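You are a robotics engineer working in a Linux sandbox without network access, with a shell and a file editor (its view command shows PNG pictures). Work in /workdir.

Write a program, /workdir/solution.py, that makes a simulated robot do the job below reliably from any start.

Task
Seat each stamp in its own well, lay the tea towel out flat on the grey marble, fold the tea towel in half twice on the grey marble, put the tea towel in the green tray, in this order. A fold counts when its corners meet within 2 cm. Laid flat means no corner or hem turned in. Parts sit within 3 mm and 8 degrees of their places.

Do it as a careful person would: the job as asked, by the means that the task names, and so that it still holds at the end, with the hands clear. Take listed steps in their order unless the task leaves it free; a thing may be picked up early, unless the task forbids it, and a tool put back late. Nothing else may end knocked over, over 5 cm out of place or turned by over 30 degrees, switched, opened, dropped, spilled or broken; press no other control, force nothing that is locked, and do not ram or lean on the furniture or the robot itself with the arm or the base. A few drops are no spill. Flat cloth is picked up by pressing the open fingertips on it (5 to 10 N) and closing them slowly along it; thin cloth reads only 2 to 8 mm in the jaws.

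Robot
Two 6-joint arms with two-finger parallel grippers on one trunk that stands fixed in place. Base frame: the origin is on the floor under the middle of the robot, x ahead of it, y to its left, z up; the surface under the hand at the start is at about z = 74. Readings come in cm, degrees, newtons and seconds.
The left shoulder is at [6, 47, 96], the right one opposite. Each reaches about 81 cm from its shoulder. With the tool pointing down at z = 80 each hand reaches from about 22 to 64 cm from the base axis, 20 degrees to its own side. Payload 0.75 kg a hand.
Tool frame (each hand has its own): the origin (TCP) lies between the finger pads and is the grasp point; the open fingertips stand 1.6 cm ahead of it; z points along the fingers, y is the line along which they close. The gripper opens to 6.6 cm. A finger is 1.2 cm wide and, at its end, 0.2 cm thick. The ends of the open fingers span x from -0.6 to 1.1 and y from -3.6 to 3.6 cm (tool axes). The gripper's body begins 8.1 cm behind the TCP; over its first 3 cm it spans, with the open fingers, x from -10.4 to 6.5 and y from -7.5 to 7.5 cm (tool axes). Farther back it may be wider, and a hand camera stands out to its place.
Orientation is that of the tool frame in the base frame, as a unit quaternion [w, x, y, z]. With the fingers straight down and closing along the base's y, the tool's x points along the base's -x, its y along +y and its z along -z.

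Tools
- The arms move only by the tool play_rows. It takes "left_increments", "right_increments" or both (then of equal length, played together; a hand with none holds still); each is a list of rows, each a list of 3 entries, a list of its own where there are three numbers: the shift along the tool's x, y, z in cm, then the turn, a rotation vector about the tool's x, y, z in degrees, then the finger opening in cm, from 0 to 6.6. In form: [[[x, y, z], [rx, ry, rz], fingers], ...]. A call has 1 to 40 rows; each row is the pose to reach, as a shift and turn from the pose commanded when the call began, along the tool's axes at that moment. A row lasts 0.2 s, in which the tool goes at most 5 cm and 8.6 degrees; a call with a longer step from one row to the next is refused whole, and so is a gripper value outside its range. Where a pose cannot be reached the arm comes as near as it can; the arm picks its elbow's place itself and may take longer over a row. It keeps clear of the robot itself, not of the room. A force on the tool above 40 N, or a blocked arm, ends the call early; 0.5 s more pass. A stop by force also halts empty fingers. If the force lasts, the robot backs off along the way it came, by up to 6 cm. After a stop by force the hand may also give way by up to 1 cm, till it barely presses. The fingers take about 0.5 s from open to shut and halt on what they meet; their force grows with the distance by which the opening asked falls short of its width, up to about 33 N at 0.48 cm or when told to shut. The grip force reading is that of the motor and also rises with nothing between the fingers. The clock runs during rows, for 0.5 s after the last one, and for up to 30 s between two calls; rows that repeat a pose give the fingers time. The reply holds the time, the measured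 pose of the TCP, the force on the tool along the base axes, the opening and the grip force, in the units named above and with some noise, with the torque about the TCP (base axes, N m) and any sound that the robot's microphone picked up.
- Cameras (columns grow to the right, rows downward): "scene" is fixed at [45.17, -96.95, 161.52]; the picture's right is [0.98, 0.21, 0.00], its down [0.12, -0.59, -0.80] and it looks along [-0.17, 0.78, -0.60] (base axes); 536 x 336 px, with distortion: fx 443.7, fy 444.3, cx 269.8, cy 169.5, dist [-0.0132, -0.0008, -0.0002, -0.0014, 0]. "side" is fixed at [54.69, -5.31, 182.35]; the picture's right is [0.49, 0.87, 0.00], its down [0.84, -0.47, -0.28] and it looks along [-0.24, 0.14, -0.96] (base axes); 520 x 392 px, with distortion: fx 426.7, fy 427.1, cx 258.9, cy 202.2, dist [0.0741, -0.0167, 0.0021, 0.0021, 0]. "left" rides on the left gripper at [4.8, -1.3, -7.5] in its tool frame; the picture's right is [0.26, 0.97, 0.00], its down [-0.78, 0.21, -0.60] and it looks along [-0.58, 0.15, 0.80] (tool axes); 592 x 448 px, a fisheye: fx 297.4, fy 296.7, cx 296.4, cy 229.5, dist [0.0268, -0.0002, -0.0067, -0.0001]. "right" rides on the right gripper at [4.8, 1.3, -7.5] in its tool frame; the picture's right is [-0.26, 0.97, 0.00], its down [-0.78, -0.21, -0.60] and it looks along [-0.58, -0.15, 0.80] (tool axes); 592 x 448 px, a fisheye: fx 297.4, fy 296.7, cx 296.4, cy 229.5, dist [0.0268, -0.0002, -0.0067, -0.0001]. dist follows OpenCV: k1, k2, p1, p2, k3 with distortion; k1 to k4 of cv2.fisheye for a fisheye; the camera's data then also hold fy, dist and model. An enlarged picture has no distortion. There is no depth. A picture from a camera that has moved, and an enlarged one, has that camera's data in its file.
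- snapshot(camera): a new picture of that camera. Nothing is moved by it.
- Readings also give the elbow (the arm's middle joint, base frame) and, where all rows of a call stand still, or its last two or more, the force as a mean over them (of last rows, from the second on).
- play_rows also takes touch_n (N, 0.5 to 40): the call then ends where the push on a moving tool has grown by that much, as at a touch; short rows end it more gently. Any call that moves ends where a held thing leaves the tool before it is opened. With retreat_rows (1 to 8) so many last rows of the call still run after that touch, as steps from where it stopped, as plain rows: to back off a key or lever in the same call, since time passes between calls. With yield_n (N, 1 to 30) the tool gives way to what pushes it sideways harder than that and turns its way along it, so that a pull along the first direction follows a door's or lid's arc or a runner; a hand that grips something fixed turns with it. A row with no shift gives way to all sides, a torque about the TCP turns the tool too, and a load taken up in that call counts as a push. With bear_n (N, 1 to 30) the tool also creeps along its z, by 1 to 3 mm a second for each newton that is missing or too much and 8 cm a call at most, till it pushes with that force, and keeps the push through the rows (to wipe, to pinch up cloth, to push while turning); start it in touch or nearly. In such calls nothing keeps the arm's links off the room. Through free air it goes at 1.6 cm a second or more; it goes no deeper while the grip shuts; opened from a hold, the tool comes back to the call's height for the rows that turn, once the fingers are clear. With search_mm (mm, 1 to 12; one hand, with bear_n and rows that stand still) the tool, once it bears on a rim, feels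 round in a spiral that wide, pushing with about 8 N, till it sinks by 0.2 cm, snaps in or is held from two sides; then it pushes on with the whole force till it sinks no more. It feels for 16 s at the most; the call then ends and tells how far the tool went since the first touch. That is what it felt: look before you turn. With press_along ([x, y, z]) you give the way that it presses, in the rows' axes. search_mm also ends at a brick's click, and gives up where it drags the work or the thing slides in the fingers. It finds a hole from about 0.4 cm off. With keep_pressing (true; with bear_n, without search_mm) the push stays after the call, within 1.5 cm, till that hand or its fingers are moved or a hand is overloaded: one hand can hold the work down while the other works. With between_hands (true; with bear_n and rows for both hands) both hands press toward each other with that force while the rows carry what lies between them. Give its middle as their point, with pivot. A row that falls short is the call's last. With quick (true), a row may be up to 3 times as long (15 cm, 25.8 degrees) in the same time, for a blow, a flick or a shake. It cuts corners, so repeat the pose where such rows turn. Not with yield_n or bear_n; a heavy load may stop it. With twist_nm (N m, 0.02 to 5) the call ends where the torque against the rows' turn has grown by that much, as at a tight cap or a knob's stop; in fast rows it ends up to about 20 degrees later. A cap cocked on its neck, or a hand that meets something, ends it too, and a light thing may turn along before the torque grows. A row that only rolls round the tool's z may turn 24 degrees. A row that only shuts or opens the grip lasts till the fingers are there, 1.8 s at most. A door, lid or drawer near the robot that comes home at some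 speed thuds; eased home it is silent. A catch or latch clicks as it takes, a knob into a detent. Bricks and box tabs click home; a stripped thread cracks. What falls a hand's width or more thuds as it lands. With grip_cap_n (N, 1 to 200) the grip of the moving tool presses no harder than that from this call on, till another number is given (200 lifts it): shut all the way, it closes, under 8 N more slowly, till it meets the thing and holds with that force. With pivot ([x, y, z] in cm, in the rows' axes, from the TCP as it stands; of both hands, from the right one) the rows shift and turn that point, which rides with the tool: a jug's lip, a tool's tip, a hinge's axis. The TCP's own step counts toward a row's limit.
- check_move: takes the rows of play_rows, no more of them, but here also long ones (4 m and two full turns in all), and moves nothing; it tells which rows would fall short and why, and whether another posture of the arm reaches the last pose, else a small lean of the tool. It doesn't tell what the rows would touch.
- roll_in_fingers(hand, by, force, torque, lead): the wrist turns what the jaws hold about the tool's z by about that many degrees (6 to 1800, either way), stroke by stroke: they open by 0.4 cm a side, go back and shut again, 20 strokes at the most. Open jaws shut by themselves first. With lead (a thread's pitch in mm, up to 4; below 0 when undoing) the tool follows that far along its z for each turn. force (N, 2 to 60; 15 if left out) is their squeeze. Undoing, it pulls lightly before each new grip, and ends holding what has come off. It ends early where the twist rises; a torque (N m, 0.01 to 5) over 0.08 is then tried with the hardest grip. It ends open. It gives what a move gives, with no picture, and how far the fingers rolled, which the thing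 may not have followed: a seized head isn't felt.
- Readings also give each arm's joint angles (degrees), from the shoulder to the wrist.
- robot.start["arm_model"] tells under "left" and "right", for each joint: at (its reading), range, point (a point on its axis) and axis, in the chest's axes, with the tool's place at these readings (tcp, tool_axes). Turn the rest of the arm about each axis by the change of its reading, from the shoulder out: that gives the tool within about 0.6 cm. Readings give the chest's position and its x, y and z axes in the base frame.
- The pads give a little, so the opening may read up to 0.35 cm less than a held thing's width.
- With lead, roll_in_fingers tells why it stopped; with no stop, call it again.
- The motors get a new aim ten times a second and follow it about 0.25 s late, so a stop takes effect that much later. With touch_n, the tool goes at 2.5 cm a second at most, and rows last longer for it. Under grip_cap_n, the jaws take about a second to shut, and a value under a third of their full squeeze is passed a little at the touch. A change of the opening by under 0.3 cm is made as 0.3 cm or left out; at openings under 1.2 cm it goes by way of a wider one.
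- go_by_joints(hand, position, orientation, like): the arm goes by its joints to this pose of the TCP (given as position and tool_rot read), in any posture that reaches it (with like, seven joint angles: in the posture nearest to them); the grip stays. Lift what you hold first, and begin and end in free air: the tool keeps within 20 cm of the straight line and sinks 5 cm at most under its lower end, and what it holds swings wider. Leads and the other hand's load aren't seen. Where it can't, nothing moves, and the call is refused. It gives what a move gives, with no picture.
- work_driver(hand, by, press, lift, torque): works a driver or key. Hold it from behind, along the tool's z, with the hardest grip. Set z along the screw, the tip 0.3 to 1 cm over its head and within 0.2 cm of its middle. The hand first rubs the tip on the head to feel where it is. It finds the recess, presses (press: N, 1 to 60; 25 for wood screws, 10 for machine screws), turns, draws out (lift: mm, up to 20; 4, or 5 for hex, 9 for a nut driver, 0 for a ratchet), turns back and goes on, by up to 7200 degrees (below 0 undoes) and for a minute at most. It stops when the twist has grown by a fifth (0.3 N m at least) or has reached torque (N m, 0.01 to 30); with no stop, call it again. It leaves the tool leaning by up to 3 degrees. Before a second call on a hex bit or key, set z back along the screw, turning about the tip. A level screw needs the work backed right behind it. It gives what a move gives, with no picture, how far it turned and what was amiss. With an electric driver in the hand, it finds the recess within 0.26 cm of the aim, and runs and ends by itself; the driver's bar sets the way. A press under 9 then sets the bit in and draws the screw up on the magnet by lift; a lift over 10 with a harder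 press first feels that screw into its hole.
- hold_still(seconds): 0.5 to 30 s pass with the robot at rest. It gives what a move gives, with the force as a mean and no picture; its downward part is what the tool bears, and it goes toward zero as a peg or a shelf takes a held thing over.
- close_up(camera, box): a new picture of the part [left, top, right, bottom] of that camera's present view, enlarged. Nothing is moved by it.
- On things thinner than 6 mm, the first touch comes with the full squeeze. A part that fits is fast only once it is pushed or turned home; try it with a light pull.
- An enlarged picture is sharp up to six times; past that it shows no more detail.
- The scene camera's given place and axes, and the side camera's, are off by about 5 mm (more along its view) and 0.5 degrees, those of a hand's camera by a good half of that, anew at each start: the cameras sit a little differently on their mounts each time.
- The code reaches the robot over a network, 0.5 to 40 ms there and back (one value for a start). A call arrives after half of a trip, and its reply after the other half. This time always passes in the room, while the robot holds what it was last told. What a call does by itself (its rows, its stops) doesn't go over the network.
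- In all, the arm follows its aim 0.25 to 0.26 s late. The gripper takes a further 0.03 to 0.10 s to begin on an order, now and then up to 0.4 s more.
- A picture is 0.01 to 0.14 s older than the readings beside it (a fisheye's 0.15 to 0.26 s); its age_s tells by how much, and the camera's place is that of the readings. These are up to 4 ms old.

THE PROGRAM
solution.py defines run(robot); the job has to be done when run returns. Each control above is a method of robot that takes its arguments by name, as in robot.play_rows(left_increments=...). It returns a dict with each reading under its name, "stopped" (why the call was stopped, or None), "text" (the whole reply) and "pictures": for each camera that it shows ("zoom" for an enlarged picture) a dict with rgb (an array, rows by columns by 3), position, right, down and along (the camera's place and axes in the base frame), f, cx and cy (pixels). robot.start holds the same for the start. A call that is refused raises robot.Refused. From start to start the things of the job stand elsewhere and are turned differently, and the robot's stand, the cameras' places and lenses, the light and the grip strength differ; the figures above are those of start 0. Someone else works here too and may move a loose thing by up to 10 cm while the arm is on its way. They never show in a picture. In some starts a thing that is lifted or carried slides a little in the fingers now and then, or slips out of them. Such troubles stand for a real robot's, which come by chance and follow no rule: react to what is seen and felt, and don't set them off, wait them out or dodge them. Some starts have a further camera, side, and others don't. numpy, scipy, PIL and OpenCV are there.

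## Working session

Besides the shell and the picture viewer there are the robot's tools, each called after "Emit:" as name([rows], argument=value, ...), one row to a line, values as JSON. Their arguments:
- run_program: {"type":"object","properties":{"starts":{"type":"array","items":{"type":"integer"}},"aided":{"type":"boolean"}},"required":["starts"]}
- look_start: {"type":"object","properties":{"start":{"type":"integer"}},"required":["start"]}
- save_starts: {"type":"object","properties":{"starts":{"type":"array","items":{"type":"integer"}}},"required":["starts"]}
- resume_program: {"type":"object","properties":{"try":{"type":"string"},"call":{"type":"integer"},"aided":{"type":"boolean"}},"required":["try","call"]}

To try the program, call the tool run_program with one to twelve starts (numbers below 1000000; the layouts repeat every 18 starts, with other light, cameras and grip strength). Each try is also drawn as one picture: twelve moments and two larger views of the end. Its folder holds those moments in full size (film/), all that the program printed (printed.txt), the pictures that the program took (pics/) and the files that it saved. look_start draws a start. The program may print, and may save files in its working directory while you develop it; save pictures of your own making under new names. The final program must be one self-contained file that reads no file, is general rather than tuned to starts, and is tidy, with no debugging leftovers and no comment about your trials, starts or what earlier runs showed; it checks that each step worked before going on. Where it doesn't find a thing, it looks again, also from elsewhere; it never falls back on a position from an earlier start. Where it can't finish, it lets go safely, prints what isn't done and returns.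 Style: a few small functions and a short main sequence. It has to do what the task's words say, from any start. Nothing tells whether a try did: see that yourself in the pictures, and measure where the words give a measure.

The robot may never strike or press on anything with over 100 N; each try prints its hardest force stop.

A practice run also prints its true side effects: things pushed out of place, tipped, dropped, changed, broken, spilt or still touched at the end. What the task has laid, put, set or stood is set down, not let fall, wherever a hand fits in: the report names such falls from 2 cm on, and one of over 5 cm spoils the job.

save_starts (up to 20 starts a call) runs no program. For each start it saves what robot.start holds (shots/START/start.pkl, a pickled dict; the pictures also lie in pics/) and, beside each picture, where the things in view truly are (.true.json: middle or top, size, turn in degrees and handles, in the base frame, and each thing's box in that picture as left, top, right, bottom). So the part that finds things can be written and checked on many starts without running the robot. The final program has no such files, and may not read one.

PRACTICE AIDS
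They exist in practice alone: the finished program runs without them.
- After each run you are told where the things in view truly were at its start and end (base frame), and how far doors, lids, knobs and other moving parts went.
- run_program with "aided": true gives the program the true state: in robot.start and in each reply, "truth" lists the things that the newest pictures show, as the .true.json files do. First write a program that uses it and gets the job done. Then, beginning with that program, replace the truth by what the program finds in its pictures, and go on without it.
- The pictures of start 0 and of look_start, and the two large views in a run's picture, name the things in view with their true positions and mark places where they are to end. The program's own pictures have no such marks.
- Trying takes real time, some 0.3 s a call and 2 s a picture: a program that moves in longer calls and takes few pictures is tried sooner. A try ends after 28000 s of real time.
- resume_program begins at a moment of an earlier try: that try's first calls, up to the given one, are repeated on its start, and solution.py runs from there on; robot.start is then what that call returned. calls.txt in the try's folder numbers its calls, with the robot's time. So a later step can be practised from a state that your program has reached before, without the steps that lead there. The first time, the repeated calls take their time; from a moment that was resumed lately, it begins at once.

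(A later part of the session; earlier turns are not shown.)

```bash
cd /workdir; cat dev/src/e_cloth.py
```

```text
# ---------------------------------------------------------------- handling cloth

TIPS = vec(0.25, 0, FINGERTIP)
INWARD = {"left": -90, "right": 90}
INSET = 1.2
OVER_BODY = 11
BLUE_LENGTH = LENGTH - WHITE_STRIPE
SPAN = BLUE_LENGTH - 2 * INSET


def box(middle, half):
    return np.array([at(middle + np.multiply(half, signs), TABLE) for signs in itertools.product((-1, 0, 1), repeat=2)])


def out_of_view(arms, hand, pose, points):
    """By how many pixels points would lie outside of the picture or behind the fingertips, with the tool at this pose."""
    camera = carried(arms.camera(hand), arms.pose(hand), pose)
    tips = project(camera, pose[0] + pose[1].apply([[1.1, -3.3, FINGERTIP], [1.1, 3.3, FINGERTIP]]))
    spots = project(camera, points)
    return max(0, -3 * spots.min(), (spots[:, 1] - np.polyval(np.polyfit(*tips.T, 1), spots[:, 0])).max())


def overlook(arms, hand, points, yaw=0):
    """A picture of these points, from as low and as nearly overhead as will show them best."""
    centre, yaw, views = points.mean(0)[:2], yaw + 15 * SIGN[hand], []
    for height, back in itertools.product(range(87, 130, 5), range(-2, 24, 3)):
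        place = at(centre - back * way(yaw) - max(height - 93, 0) / 2.5 * way(heading(hand, centre)), height)
        turn = upright(hand, place, yaw)
        if room(hand, place, turn) >= 5 and place[0] > 10:
            views.append((out_of_view(arms, hand, (place, turn), points), place, turn))
            if views[-1][0] == 0:
                break
    if not views:
        raise Trouble("there is no place to look from")
    arms.fingers(hand, OPEN)
    arms.jump(hand, *min(views, key=lambda view: view[0])[1:])
    return arms.look(hand, points)


def find_tray(arms, near):
    for offset in ((0, 0), (0, 0), (0, 14), (0, -16), (0, -32)):
        seen = see_tray(overlook(arms, "left", box(near + offset, TRAY / 2 + 3), -90))
        if seen and np.abs(seen[1] - TRAY).max() < 1.5:
            return seen[0], seen[2]
        near = seen[0] if seen else near
    raise Trouble("the green tray was not found")


class Site:
    """Where the marble and the tray are, and the stretch of marble that the tray leaves free."""

    def __init__(self, arms):
        arms.park("right")
        sightings = []
        for y in (15, 30, 0, -15):
            sightings.append(see_marble(overlook(arms, "left", box(vec(41, y), MARBLE / 2 + 2))))
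            self.marble, contrast = max(sightings, key=lambda seen: seen[1])
            if contrast > 0.12:
                break
        self.tray, self.tray_turn = find_tray(arms, self.marble + [0, 32])
        self.edge = self.marble[0] - MARBLE[0] / 2 - 2
        self.low = self.marble[1] - MARBLE[1] / 2
        rim = placed(box(vec(0, 0), TRAY / 2 - [1, 0]), np.r_[self.tray, 0, self.tray_turn, 0, 0])[:, 1].min()
        self.middle = min(self.low + LENGTH / 2 + 1.3, (self.low + rim) / 2)

    def off_tray(self, places):
        """How far outside of the tray's rim places are."""
        return (np.abs((places - self.tray) @ np.transpose([way(self.tray_turn), way(self.tray_turn + 90)])) - TRAY / 2).max(-1)

    def is_open(self, spot):
        """Whether the fingers can come down on the worktop here."""
        return spot[0] > self.edge + 5.6 and spot[1] > self.low + 0.3 and self.off_tray(spot) > 1


def survey(arms, site, beyond=0.5):
    """The towel as it lies on the marble, and up to some cm beyond that on the board."""
    if not holds_cloth(arms, "right"):
        arms.park("right")
    pictures = [overlook(arms, "left", box(site.marble + [side * 10.5, -beyond / 2], (10.5, (MARBLE[1] + beyond) / 2 + 1))) for side in (-1, 1)]
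    return Towel(pictures, site.marble - MARBLE / 2 - [6, beyond], site.marble + MARBLE / 2 + 6)


def tips_at(hand, point, yaw=None, lean=0):
    """The stop of a path that has the fingertips at a point."""
    turn = upright(hand, point + [0, 0, FINGERTIP], yaw, lean)
    return point - turn.apply(TIPS), turn, None


def tips_of(pose):
    return pose[0] + pose[1].apply(TIPS)


def yaw_of(turn):
    """The yaw that a tool would have if it were set upright."""
    x, y, _, _ = turn.as_quat()
    return wrap(2 * np.degrees(np.arctan2(-x, y)))


def lean_of(turn):
    return np.degrees(np.arccos(min(-turn.apply([0, 0, 1])[2], 1)))


def carry(arms, paths, step=2.0, **options):
    """Follow paths with cloth in the hands."""
    if not arms.follow(paths, step, **options):
        raise Trouble("the arms were held up")
    if not all(holds_cloth(arms, hand) for hand in paths):
        raise Trouble("the towel slipped out of the fingers")


def holds_cloth(arms, hand):
    return arms.grip[hand] == 0 and arms.gap(hand) > 0.07


def pinch_turn(hand, spot, yaw, towards, least=0, most=40):
    """The most upright turn, leaning toward one of these bearings, with which the fingertips reach a spot."""
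    turns = (tool(yaw, lean, toward) for lean in np.arange(least, most + 1, 2) for toward in towards)
    return next((turn for turn in turns if room(hand, at(spot, TABLE) - turn.apply(TIPS), turn) >= 4), None)


def come_down(arms, hand, spot, turn, width, astride=0):
    """Bring the open fingertips just over a spot. Unless they are to stand astride something so many cm high,
    they come down shut and open at the bottom, which pushes overhanging folds aside."""
    point = at(spot - 0.3 * way(heading(hand, spot)), TABLE + 0.6 + astride) - turn.apply(TIPS)
    over = point + [0, 0, 5]
    high = at(over, max(arms.goal(hand)[0][2], over[2]))
    coming = turn if room(hand, high, turn) >= 3 else upright(hand, high, yaw_of(turn))
    arms.follow({hand: [(high, coming, width if astride else 0.6), (over, turn, None)]})
    if not arms.sink(hand, point, 1.3 + astride):
        raise Trouble("the fingers met something beside the towel")
    arms.fingers(hand, width, width)


def levelled(arms, hand):
    """Motor angles that roll the hand until its fingertips stand equally low."""
    point, turn = arms.motor_pose(hand)
    return inverse(hand, point, turn * Rot.from_rotvec([arms.pose(hand)[1].apply([0, 1, 0])[2], 0, 0]), arms.sent[hand])


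def pinch(arms, hands, force, wait=5):
    """Press the open fingertips evenly on the cloth, and close them along it."""
    press = dict(bear_n=force, press_along=unit(sum(arms.goal(hand)[1].inv().apply([0, 0, -1]) for hand in hands)).tolist())
    arms.send({hand: [np.r_[arms.sent[hand], arms.grip[hand]]] * wait for hand in hands}, **press)
    for _ in range(3):
        if all(abs(arms.pose(hand)[1].apply([0, 1, 0])[2]) < 0.003 for hand in hands):
            break
        arms.send({hand: [np.r_[levelled(arms, hand), arms.grip[hand]]] * 2 for hand in hands}, **press)
    HOOK[0]("pressed")
    for _ in range(3):
        if arms.send({hand: [np.r_[arms.sent[hand], share * arms.gap(hand)] for share in (0.67, 0.33, 0, 0)] for hand in hands}, **press):
            break
    arms.grip.update(dict.fromkeys(hands, 0))


def lift(arms, hands, by=3):
    """Raise the pinched cloth a little. False if a hand comes up empty."""
    arms.follow({hand: [(arms.goal(hand)[0] + [0, 0, by], None, None)] for hand in hands}, step=1)
    for hand in HANDS:
        arms.recover_aim(hand)
    return all(holds_cloth(arms, hand) for hand in hands)


def pick_up(arms, hand, spot, turn, width, astride=0):
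    """Pinch the cloth at a spot and lift it. False if the hand comes up empty."""
    come_down(arms, hand, spot, turn, width, astride)
    pinch(arms, [hand], min(2 * width, 10), 5 + round(4 * astride))
    return lift(arms, [hand])


def slide(arms, hand, spot, shift):
    """Press on the towel with shut fingers, and draw it a little way along."""
    start, stop = at(spot, TABLE - 0.2), at(spot + shift, TABLE - 0.2)
    arms.park(OTHER[hand])
    arms.fingers(hand, 0)
    arms.jump(hand, *tips_at(hand, start + [0, 0, 10])[:2])
    arms.follow({hand: [tips_at(hand, point) for point in (start + [0, 0, 2], start, stop, stop + [0, 0, 3])]}, step=1.2)
    arms.follow({hand: [(*tips_at(hand, stop + [0, 0, 12])[:2], OPEN)]})


def let_go(arms, *hands, ahead=(0, 0)):
    """Open the fingers and draw them off the cloth, over the edge that they held."""
    def stop(hand, by, lean):
        return tips_at(hand, tips_of(arms.goal(hand)) + by, yaw_of(arms.goal(hand)[1]), lean)[:2]
    arms.follow({hand: [(None, None, 2.0)] * 3 + [(*stop(hand, at(ahead, 1.2), lean_of(arms.goal(hand)[1])), None)] for hand in hands}, step=0.8)
    arms.follow({hand: [(*stop(hand, vec(0, -3 * SIGN[hand], 8), 10), OPEN)] for hand in hands})


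def set_down(arms, site):
    """Lower whatever the hands still hold onto the marble, and open them."""
    holding = [hand for hand in HANDS if holds_cloth(arms, hand)]
    for hand in HANDS:
        if hand not in holding:
            arms.follow({hand: [(None, None, 3.0), (at(arms.goal(hand)[0], max(arms.goal(hand)[0][2], 88)), None, OPEN)]})
            arms.park(hand)
    if holding:
        places = {"left": vec(38, site.middle + 8), "right": vec(34, site.low + 10)}
        arms.follow({hand: [tips_at(hand, at(places[hand], z), INWARD[hand]) for z in (100, TABLE + 5)] for hand in holding})
        let_go(arms, *holding)


# ---------------------------------------------------------------- spreading the towel

def long_hem_grip(corner, width):
    """Spot and yaw for fingers that close across the long hem at a corner."""
    return corner.place + INSET * corner.along + (width / 2 - 0.5) * corner.across, bearing(corner.along)


def short_hem_grip(corner, width):
    """The same across the short hem, which needs only a narrow strip to lie free."""
    return corner.place + (width / 2 - 0.7) * corner.along + 0.95 * corner.across, bearing(corner.across) - 10


def reach_for(site, hand, spot, yaw):
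    """Spot and turn for a pinch; None if that is out of reach."""
    yaw = heading(hand, spot) + np.clip(wrap(yaw - heading(hand, spot)), -167, 167)
    turn = pinch_turn(hand, spot, yaw, [yaw, yaw + 180])
    return (spot, turn) if turn is not None and site.is_open(spot) else None


def take_corner(arms, site, hand, near, reach, suits, grip=long_hem_grip):
    """Pick up the best corner that a close look shows within some cm of a place; gives it, or None."""
    for width in (3.4, 4.2, 5.0):
        for _ in range(3):
            picture = view_from_above(arms, hand, near, 89 + reach / 2, 0, box(near, reach + 6))
            corners = [c for c in Towel([picture], near - reach - 8, near + reach + 8).corners()
                       if c.score > 0.4 and norm(c.place - near) < reach and suits(c) and reach_for(site, hand, *grip(c, width))]
            if not corners:
                return None
            corner, centred = corners[0], norm(corners[0].place - near) < 4
            near, reach = corner.place, 5
            if centred:
                break
        if pick_up(arms, hand, *reach_for(site, hand, *grip(corner, width)), width) and arms.gap(hand) > 0.135:
            return corner
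        arms.fingers(hand, OPEN)
    return None


def take_first_corner(arms, site, towel):
    """Pick the towel up with the left hand by a corner from which the short hem runs to the left of the long one."""
    def suits(corner):
        return corner.score > 0.5 and corner.sense > 0
    heaped = len(towel.places) < 0.35 * LENGTH * WIDTH * SCALE ** 2
    leads = [(1.1 if heaped else 0.6, towel.outline[site.off_tray(towel.outline).argmax()])]
    leads += [corner[:2] for corner in towel.corners() if suits(corner)]
    places = [place for _, place in sorted(leads, key=lambda lead: -lead[0]) if norm(place - SHOULDER["left"][:2]) < 70][:3]
    return any(take_corner(arms, site, "left", place, 7, suits, short_hem_grip) for place in places)


def take_fold(arms, site, towel, hand, nearness):
    """Pinch the heaped towel as near to something as the hand can."""
    for spot in sorted(towel.inner(), key=nearness)[:300]:
        grip = site.off_tray(spot) > 3 and reach_for(site, hand, spot, heading(hand, spot))
        if grip:
            arms.jump(hand, *tips_at(hand, at(spot, TABLE + 14))[:2])
            return pick_up(arms, hand, *grip, 5.5, astride=1.4)
    return False


def pull_off_tray(arms, site, towel):
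    """Hold the tray back with the left hand while the right hand draws the towel off its rim."""
    def distance(spot):
        return norm(spot - SHOULDER["right"][:2])
    spot = min(towel.inner(), key=distance)
    if distance(spot) > 65:
        slide(arms, "left", spot, (62 - distance(spot)) * way(heading("right", spot)))
        towel = survey(arms, site)
    arms.park("left")
    if not take_fold(arms, site, towel, "right", distance):
        raise Trouble("the towel could not be drawn off the tray")
    wall = at(site.tray + (TRAY[1] / 2 - 2.2) * way(site.tray_turn + 90), TRAY_FLOOR)
    arms.jump("left", *tips_at("left", wall + [0, 0, 10], site.tray_turn - 90)[:2])
    arms.follow({"left": [tips_at("left", wall + [0, 0, z], site.tray_turn - 90) for z in (3, 0.3)]}, step=1.2)
    carry(arms, {"right": [tips_at("right", vec(site.edge + x, site.low + y, TABLE + 6)) for x, y in ((11, 5), (8, -16))]})
    HOOK[0]("pulled")
    arms.shift("left", vec(0, 0, 12))
    arms.park("left")
    carry(arms, {"right": [tips_at("right", vec(site.edge + x, site.low + y, TABLE + z)) for x, y, z in ((10, -4, 14), (18, 14, 12), (22, 9, 2))]})
    let_go(arms, "right")


def trail(arms, site, spin=-42):
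    """The left hand lets the towel hang, and draws its lower end up over the worktop's edge; gives about where that end lies."""
    start = vec(site.edge - 2.5, np.clip(site.low + 3, -8, -2))
    here, turn = arms.goal("left")
    before = wrap(yaw_of(turn) - heading("left", here))

    def held(place, z, share=1):
        return tips_at("left", at(place, TABLE + z), heading("left", place) + before + share * (spin - before))
    arms.park("right")
    rise = [held(here, z, 0) for z in (22, 40) if TABLE + z > here[2]]
    carry(arms, {"left": rise + [held(start + [out, 0], 54, share) for out, share in ((12, 0), (5, 0.5), (0, 1))]}, step=3)
    arms.wait(1)
    carry(arms, {"left": [held(start + offset, z) for offset, z in (((0, 0), 45), ((12, 5.6), 42), ((34.5, 28), 31))]})
    return start + [13, 10]


def shake_out(arms, site, towel):
    """Lift the heap straight up by any fold, and lay it down trailing, which brings out a corner."""
    if not take_fold(arms, site, towel, "left", site.off_tray):
        raise Trouble("the towel could not be picked up")
    trail(arms, site, 0)
    carry(arms, {"left": [tips_at("left", vec(48, site.middle + 6, TABLE + 4), INWARD["left"])]})
    let_go(arms, "left")


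def take_tip(arms, site, near):
    """The right hand pinches the towel a little inside of the tip that trails farthest behind the left hand."""
    for width in (3.4, 4.4, 5.4):
        picture = view_from_above(arms, "right", near, 95, 0, box(near, 19))
        towel = Towel([picture], np.maximum(near - 21, [0, site.low - 0.5]), near + 21)
        near = towel.outline[norm(towel.outline - arms.goal("left")[0][:2]).argmax()]
        inward = unit(towel.places[norm(towel.places - near) < 8].mean(0) - near)
        grips = (reach_for(site, "right", spot, heading("right", spot)) for spot in near + np.outer((4.6, 6, 7.5), inward))
        grip = next(filter(None, grips), None)
        if grip and pick_up(arms, "right", *grip, width, astride=0.3):
            return
        arms.fingers("right", OPEN)
    raise Trouble("the trailing tip of the towel was not caught")


def stretch(arms, right, most, yaws):
    """Hang the towel between the hands and part them until it is taut; gives their distance then."""
    def apart(pose):
        return norm(tips_of(pose("left")) - tips_of(pose("right")))

    def halfway(hand):
        point, turn = arms.goal(hand)
        return tips_at(hand, at((point + ends[hand]) / 2, TABLE + 24), yaws[hand] + wrap(yaw_of(turn) - yaws[hand]) / 2)
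    first = np.clip(apart(arms.pose) - 1, 26, most - 5)
    ends = {"right": right, "left": right + [0, first, 0]}
    carry(arms, {hand: [halfway(hand), tips_at(hand, ends[hand], yaws[hand])] for hand in HANDS})
    lags = []
    for span in np.linspace(first, most, int((most - first) / 1.4) + 2)[1:]:
        carry(arms, {"left": [tips_at("left", right + [0, span, 0], yaws["left"])], "right": [(None, None, None)]})
        lags.append(span - apart(arms.pose))
        if lags[-1] > min(lags) + 0.8:
            break
    return apart(arms.pose)


def over_edge(depth, reach):
    """Distances from the worktop's edge, and heights, that draw cloth hanging so deep up over that edge."""
    return [(4, depth + 3), (-4, depth + 2), (-4, max(depth - 3.5, OVER_BODY)), (3, max(depth - 6, OVER_BODY)), (reach - 10, 4.4), (reach, 1.4)]


def carry_edge(arms, site, right, span, path, yaws, line=90, **options):
    """Take what is stretched between the hands along distances from the worktop's edge, heights and perhaps leans."""
    def stop(hand, x, z, lean=0):
        place = vec(site.edge + x, right) + span * way(line) * (hand == "left")
        return tips_at(hand, at(place, TABLE + max(z, 3.6 * (site.off_tray(place) < 2))), yaws[hand], lean)
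    carry(arms, {hand: [stop(hand, *stage) for stage in path] for hand in HANDS}, **options)


def take_long_edge(arms, site):
    """Lay the towel down double along a diagonal; the left hand keeps its corner, and the right takes the tip of the upper flap.
    False, with both hands empty, if that tip is not the other end of the long edge."""
    def suits(corner):
        chord = kept - corner.place
        return corner.score > 0.48 and corner.sense < 0 and 36 < norm(chord) < 46 and corner.along @ unit(chord) > 0.8
    take_tip(arms, site, trail(arms, site))
    right, yaws = site.low + 3, {"left": -60, "right": 90}
    span = stretch(arms, vec(site.edge + 8, right, TABLE + 33), 45.5, yaws) - 0.6
    carry_edge(arms, site, right, span, over_edge(23.5, 33.5), yaws)
    let_go(arms, "right")
    kept = tips_of(arms.goal("left"))[:2]
    near = kept + 42 * way(-122)
    towel = Towel([overlook(arms, "right", box(near + [9, 6], 16), 30)], np.maximum(near - 12, [0, site.low - 0.5]), near + 28)
    tip = next(filter(suits, towel.corners()), None)
    on_top = tip and abs(towel.stripe_way(kept - [6, 24], tip.across, 5) @ tip.across) > 0.8
    if on_top and take_corner(arms, site, "right", tip.place, 5, suits):
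        return True
    let_go(arms, "left")
    return False


def long_edge(site, towel):
    """Two corners with a whole long edge between them, if the hands can reach them."""
    corners = [corner for corner in towel.corners() if corner.score > 0.6]
    edges = []
    for left, right in itertools.permutations(corners, 2):
        edge, chord = {"right": right, "left": left}, left.place - right.place
        if (abs(norm(chord) - BLUE_LENGTH) < 2.5 and chord[1] > 20 and min(right.along @ unit(chord), -left.along @ unit(chord)) > 0.9
                and right.sense != left.sense and all(reach_for(site, hand, *long_hem_grip(edge[hand], 3.4)) for hand in HANDS)):
            edges.append(edge)
    return max(edges, key=lambda edge: min(corner.score for corner in edge.values()), default=None)


def lay_flat(arms, site, outward, yaws):
    """Lay the towel down by the long edge that the hands hold, with the same face up as where they took it.
    Toward the robot that takes a brisk pull, so that the lower hem trails when it lands."""
    right = site.middle - LENGTH / 2 + INSET
    span = stretch(arms, vec(site.edge + (8 if outward else 30), right, TABLE + 33), SPAN + 0.3, yaws) - 0.6
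    if outward:
        carry_edge(arms, site, right, span, over_edge(26.5, 35), yaws)
    else:
        carry_edge(arms, site, right + 1.4, span, [(41, 33, 52)], yaws, step=1.2)
        arms.wait(1.5)
        carry_edge(arms, site, right + 1.4, span, [(35, 30, 42), (28.5, 25.5, 32), (22, 18, 20), (15.5, 9.5, 8)], yaws, step=14, quick=True)
        carry_edge(arms, site, site.low + 1.4, span, [(9.0, 1.5)], yaws, line=91.8)
    let_go(arms, *HANDS, ahead=(2 if outward else -1.5, 0))


def open_further(arms, site, towel):
    """Do what brings the towel nearer to lying flat."""
    edge = long_edge(site, towel)
    if edge:
        if not all(take_corner(arms, site, hand, corner.place, 4, lambda seen: seen.sense == corner.sense) for hand, corner in edge.items()):
            raise Trouble("the corners of the towel were not caught")
        lay_flat(arms, site, edge["right"].sense > 0, INWARD)
    elif not take_first_corner(arms, site, towel):
        shake_out(arms, site, towel)
    elif take_long_edge(arms, site):
        lay_flat(arms, site, False, {"left": -10, "right": 90})


def spread(arms, site):
    """Lay the towel out flat; gives how it then lies."""
    for attempt in range(ROUNDS[0] + 1):
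        towel = survey(arms, site)
        if towel.misfit(BLUE_LENGTH, WIDTH) < 1.5:
            return towel
        if attempt == ROUNDS[0]:
            raise Trouble("the towel could not be laid flat")
        try:
            on_tray = attempt == 0 and site.off_tray(towel.places).min() < -0.5
            (pull_off_tray if on_tray else open_further)(arms, site, towel)
        except Trouble as trouble:
            print(f"{trouble}; starting anew")
            set_down(arms, site)


ROUNDS = [2]
FORCE = [10]
BIAS = [0.0]
HOOK = [lambda tag: None]
```

```bash
cd /workdir; cat dev/src/f_fold.py dev/src/g_run.py; cat solution.py | tail -80
```

```text
# ---------------------------------------------------------------- folding the towel

SCOOP_LEAN = 42


def ridge_turn(site, hand, spot, yaw, least=0):
    """The turn with which a hand pinches up a ridge along a bearing, leaning clear of the robot's body; None if it cannot."""
    most = min(8.7 * (spot[0] - site.edge - 5.3), 40)
    return pinch_turn(hand, spot, yaw, [yaw], min(least, most), most)


def slant_for(site, spot, square, most):
    """The least yaw to the left of square to the hems with which the right hand can pinch at a spot, or else the greatest."""
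    return next((square + slant for slant in range(9, most, 2) if ridge_turn(site, "right", spot, square + slant) is not None), square + most)


def take_line(arms, site, near, far, yaw, width, force):
    """Pinch up a ridge at both ends of a fold's line at once, and ease it off the marble."""
    ends, turns = {"left": far, "right": near}, {"left": ridge_turn(site, "left", far, yaw)}
    if turns["left"] is not None:
        turns["right"] = ridge_turn(site, "right", near, yaw, max(lean_of(turns["left"]) - 6, 8))
    if turns.get("right") is None:
        raise Trouble("the towel lies out of reach")
    for hand in HANDS:
        arms.jump(hand, *tips_at(hand, at(ends[hand] - 1.5 * SIGN[hand] * way(yaw), TABLE + 9), yaw, 12 * (hand == "right"))[:2])
        come_down(arms, hand, ends[hand], turns[hand], width, 0.4)
    pinch(arms, HANDS, force, 7)
    if not lift(arms, HANDS, by=1.2):
        raise Trouble("the fingers did not catch the towel")


def on_middle(towel, spot, outward, hem):
    """The place on the towel's middle line, beside the white stripe nearest to a spot, just inside the hem that lies outward."""
    outward = towel.stripe_way(spot, outward)
    side = way(bearing(outward) + 90)
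    beside = side * np.sign(side @ hem) * WHITE_STRIPE / 2
    spot = towel.end_of(spot, outward) - 2.2 * outward
    return towel.white_stripe(spot - beside, side) + beside


def close_view(arms, hand, spot):
    return Towel([view_from_above(arms, hand, spot, 88, 0, box(spot, 8))], spot - 10, spot + 10)


def middle_line(towel, hem):
    """For each hand its end of the line across the towel's middle, as measured from the left edge."""
    middle = towel.places.mean(0)
    across = towel.stripe_way(middle, [1, 0])
    along = way(bearing(across) + 90)
    middle = towel.end_of(middle, along) - BLUE_LENGTH / 2 * along
    return {hand: on_middle(towel, middle - SIGN[hand] * 12 * across, -SIGN[hand] * across, hem * along) for hand in HANDS}


def tug(arms, site, corner, shift):
    """Swing the towel round by its near right corner, which may then lie on the board."""
    arms.park("left")
    if not take_corner(arms, site, "right", corner, 4, lambda seen: seen.sense < 0):
        raise Trouble("the corner of the towel was not caught")
    place, yaw = tips_of(arms.goal("right"))[:2], yaw_of(arms.goal("right")[1])
    stages = ((0.3, 3.5), (0.9, 4.5), (1, 2.3))
    carry(arms, {"right": [tips_at("right", at(place + share * shift, TABLE + z), yaw + 1.5 * share * norm(shift)) for share, z in stages]}, 1.2)
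    let_go(arms, "right", ahead=(-1.5, 0))


def bring_into_reach(arms, site, towel, hem):
    """Shift the flat towel as little as will let the right hand reach the near end of its middle line; gives that line's ends."""
    for _ in range(4):
        ends = middle_line(towel, hem)
        near, square = ends["right"], bearing(ends["left"] - ends["right"])
        shifts = [vec(max(site.edge + 8.5 - near[0], 0) * (by > 0), -by) for by in np.arange(0, 14, 0.5)]
        shift = next((shift for shift in shifts if slant_for(site, near + shift + [0, 0.3], square, 21) < square + 21), shifts[-1])
        if not shift.any():
            return ends
        if shift[1] < -4.5:
            tug(arms, site, towel.quadrilateral()[2], shift[1] * vec(-1.05, 1))
        else:
            slide(arms, "right", np.maximum(near - [0, 7], [site.edge + 7, site.low + 2]), shift - [0, 0.7])
        towel = survey(arms, site, 11)
    raise Trouble("the towel could not be brought into reach")


def carry_line(arms, span, stages, lean=0):
    """Take the line between the hands through stages of its middle, its bearing and its height."""
    carry(arms, {hand: [tips_at(hand, at(middle - SIGN[hand] * span / 2 * way(line), TABLE + z), line, lean) for middle, line, z in stages]
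                 for hand in HANDS}, step=1.8)


def raise_line(arms, near, far, height, place, turned, lean):
    """Lift the towel by a line until it hangs double, and take that line to a place, turned to a bearing."""
    middle, line = (near + far) / 2, bearing(far - near)
    carry_line(arms, norm(far - near), [(middle, line, 6), (middle, line, height)])
    carry_line(arms, norm(far - near), [((middle + place) / 2, (line + turned) / 2, height), (place, turned, height)], lean)


def lay_outward(arms, site, near, far, depth, lane, reach):
    """Hang the doubled towel before the worktop, and draw it up over the edge until its fold is so far from that."""
    raise_line(arms, near, far, depth + 3.5, vec(site.edge + 10, lane), 90, 12)
    carry_line(arms, norm(far - near), [(vec(site.edge + x, lane), 90, z) for x, z in over_edge(depth, reach)], 12)
    let_go(arms, *HANDS, ahead=(2, 0))
    return vec(site.edge + reach - depth / 2 + 1, lane)


def lay_rightward(arms, site, near, far):
    """Lay the doubled towel down from the left, so that its fold faces the right hand."""
    span, end = norm(far - near), max(site.low + 2.5, -3)
    x, start = site.edge + 7 + span / 2, min(end + 27, 26.5)
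    raise_line(arms, near, far, 23, vec(x, start), 0, 0)
    carry_line(arms, span, [(vec(x, y), 0, z) for y, z in ((start - 1, 21.5), (start - 7.5, 18.3), (end + 4, 5), (end, 1.4))])
    let_go(arms, *HANDS, ahead=(0, -1.5))
    return vec(x, end + 10)


def see_folded(arms, site, near, size):
    arms.park("right")
    picture = overlook(arms, "left", box(near, np.divide(size, 2) + 2))
    return Towel([picture], np.maximum(near - 20, [0, site.low - 1]), near + 20, TABLE + 0.3)


def fold_across(arms, site, towel):
    """Bring the short edges of the flat towel together; gives how it then lies, and the way its fold faces."""
    hem = towel.hem_end()
    ends = bring_into_reach(arms, site, towel, hem)
    square = bearing(ends["left"] - ends["right"])
    for hand in HANDS:
        ends[hand] = on_middle(close_view(arms, hand, ends[hand]), ends[hand], -SIGN[hand] * way(square), hem * way(square + 90))
    near, yaw = ends["right"], slant_for(site, ends["right"], square, 25)
    fars = ends["left"] - np.outer(np.arange(0, 7, 0.5), unit(ends["left"] - near))
    far = next((far for far in fars if ridge_turn(site, "left", far, yaw) is not None), fars[-1])
    take_line(arms, site, near, far, yaw, 3.4, 8)
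    lane = max(site.low + WIDTH / 2 + 2.4, 3)
    if lane < 10:
        middle, facing = lay_outward(arms, site, near, far, LENGTH / 2 - 1.2, lane, 27), 0
    else:
        middle, facing = lay_rightward(arms, site, near, far), -90
    return see_folded(arms, site, middle, (LENGTH / 2, WIDTH)[::1 if facing == 0 else -1]), facing, hem


def second_line(half, facing, hem):
    """The ends of the line across the doubled towel: at its fold, which faces along a bearing, and at its hems."""
    a, b, c, d = half.quadrilateral(facing + 90)
    crest, hems = sorted([(a + b) / 2, (c + d) / 2], key=lambda spot: -spot @ way(facing))
    ahead = unit(crest - hems)
    middle = hems + (LENGTH / 4 - WHITE_STRIPE * (hem > 0) - 0.1) * ahead + BIAS[0] * (way(facing + 90) if facing == 0 else -way(facing + 90))
    return middle + 9.2 * ahead, middle - 9.2 * ahead


def fold_along(arms, site, half, facing, hem):
    """Fold the doubled towel once more, square to its first fold."""
    far, near = second_line(half, facing, hem)[::1 if facing == 0 else -1]
    take_line(arms, site, near, far, bearing(far - near), 6.4, FORCE[0])
    lane = min(site.marble[1] - 3, 13)
    return see_folded(arms, site, lay_outward(arms, site, near, far, WIDTH / 2 - 2.5, lane, 17.5), (WIDTH / 2, LENGTH / 2))


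def scooping(line, lean=SCOOP_LEAN):
    """The turn of the left hand that slants down toward a fold from along a bearing."""
    return tool(line - 90, lean, line + 180)


def scoop(arms, crest, line, depth, width=3.6):
    """Slide the lower finger of the slanting left hand under a fold, coming from along a bearing, and shut the fingers."""
    turn = scooping(line)
    lower = turn.apply(TIPS + [0, width / 2, 0])
    path = [(at(crest + out * way(line), TABLE + z) - lower, turn, width) for out, z in ((2, 8), (2, 1.5), (1.2, 0.2), (-depth, 0.2))]
    arms.jump("left", *path[0][:2])
    arms.follow({"left": path[:2]})
    arms.follow({"left": path[2:]}, step=0.5)
    arms.follow({"left": [(arms.goal("left")[0] + share * 0.6 * turn.apply([0, width / 2, 0]), None, width * (1 - share))
                          for share in (0.25, 0.5, 0.75, 1, 1, 1)]})
    HOOK[0]("shut")
    return lift(arms, ["left"], by=2)


def put_in_tray(arms, site, packet):
    """Draw the folded towel by the middle of its last fold round toward the tray, and over the rim into it."""
    site.tray, site.tray_turn = find_tray(arms, site.tray)
    middle, _, _, across = packet.frame()
    crest, line, ahead = packet.end_of(middle, across), bearing(across), site.tray_turn + 90
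    skew = next((skew for skew in range(0, 60, 5) if room(
        "left", at(crest + 2 * way(line + skew), TABLE + 2) - scooping(line + skew).apply(TIPS), scooping(line + skew)) > 8), 60)
    if not any(scoop(arms, crest, line + skew, depth) for depth in (1.0, 1.8, 2.6)):
        raise Trouble("the folded towel was not caught")
    path = [(crest + [1.5, 2], 3, 12), (crest + [4, 8], 3, 42), (site.tray - 20 * way(ahead) + [2, 0], 4, ahead - 15),
            (site.tray - 10 * way(ahead), 7, ahead), (site.tray, 5, ahead), (site.tray + 6.3 * way(ahead), 2.2, ahead)]
    turns = [scooping(toward + skew, lean) for (_, _, toward), lean in zip(path, [SCOOP_LEAN] * 5 + [25])]
    carry(arms, {"left": [(at(place, TABLE + z) - turn.apply(TIPS), turn, None) for (place, z, _), turn in zip(path, turns)]}, 1.5)
    arms.follow({"left": [(None, None, 1.2)] * 3 + [(arms.goal("left")[0] - turns[-1].apply([0, 0, 6]), None, None)]}, step=1)
    return Towel([overlook(arms, "left", box(site.tray, TRAY / 2 + 1), -90)], site.tray - 18, site.tray + 18, TRAY_FLOOR + 0.3)
# ---------------------------------------------------------------- the job

def fold_and_put_away(arms, site):
    """One go at the towel, from however it lies."""
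    towel = spread(arms, site)
    half, facing, hem = fold_across(arms, site, towel)
    if half.misfit(WIDTH, LENGTH / 2 - 0.6) > 3.5:
        raise Trouble("the first fold came out crooked")
    packet = fold_along(arms, site, half, facing, hem)
    if packet.misfit(LENGTH / 2 - 0.3, WIDTH / 2 + 0.3) > 3.5:
        raise Trouble("the second fold came out crooked")
    put_in_tray(arms, site, packet)


def put_towel_away(arms):
    """Spread the towel, fold it and lay it in the tray, anew if a step fails. True once that is done."""
    site = Site(arms)
    for _ in range(2):
        try:
            fold_and_put_away(arms, site)
            return True
        except Trouble as trouble:
            print(f"{trouble}; starting anew")
            set_down(arms, site)
    return False


def run(robot):
    arms, undone = Arms(robot), ["the stamps", "the towel"]
    try:
        calibrate(arms)
        undone[:1] = [f"the {name} stamp" for name in seat_stamps(arms)]
        if put_towel_away(arms):
            undone.pop()
    except (Trouble, robot.Refused) as trouble:
        print(trouble)
    for hand in HANDS:
        arms.fingers(hand, OPEN, OPEN)
        arms.park(hand)
    print("not done: " + ", ".join(undone) if undone else "done")
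import sys; sys.path.insert(0,'/workdir/dev')
from dbg import *
def run(robot):
    a,cp=begin(robot); watch_cloth(); v=variant('r079')
    main.HOOK[0]=lambda tag:(st(a,tag),tray(a) if tag=='pulled' else None)
    try:
        main.calibrate(a); site=main.Site(a)
        if site.marble[1]>20 or site.off_tray(main.survey(a,site).places).min()<-0.5:
            print('stamps',main.seat_stamps(a)); checkpoint(a,'stamps',site=site)
            if site.marble[1]<20: main.ROUNDS[0]=2
        t=main.spread(a,site); checkpoint(a,'flat',site=site,towel=t)
        half,facing,hem=main.fold_across(a,site,t); checkpoint(a,'half',site=site,half=half,facing=facing,hem=hem)
        pk=main.fold_along(a,site,half,facing,hem); checkpoint(a,'packet',site=site,packet=pk)
        main.put_in_tray(a,site,pk); st(a,'end'); tray(a)
    except Trouble as e: print('TROUBLE',e)
```

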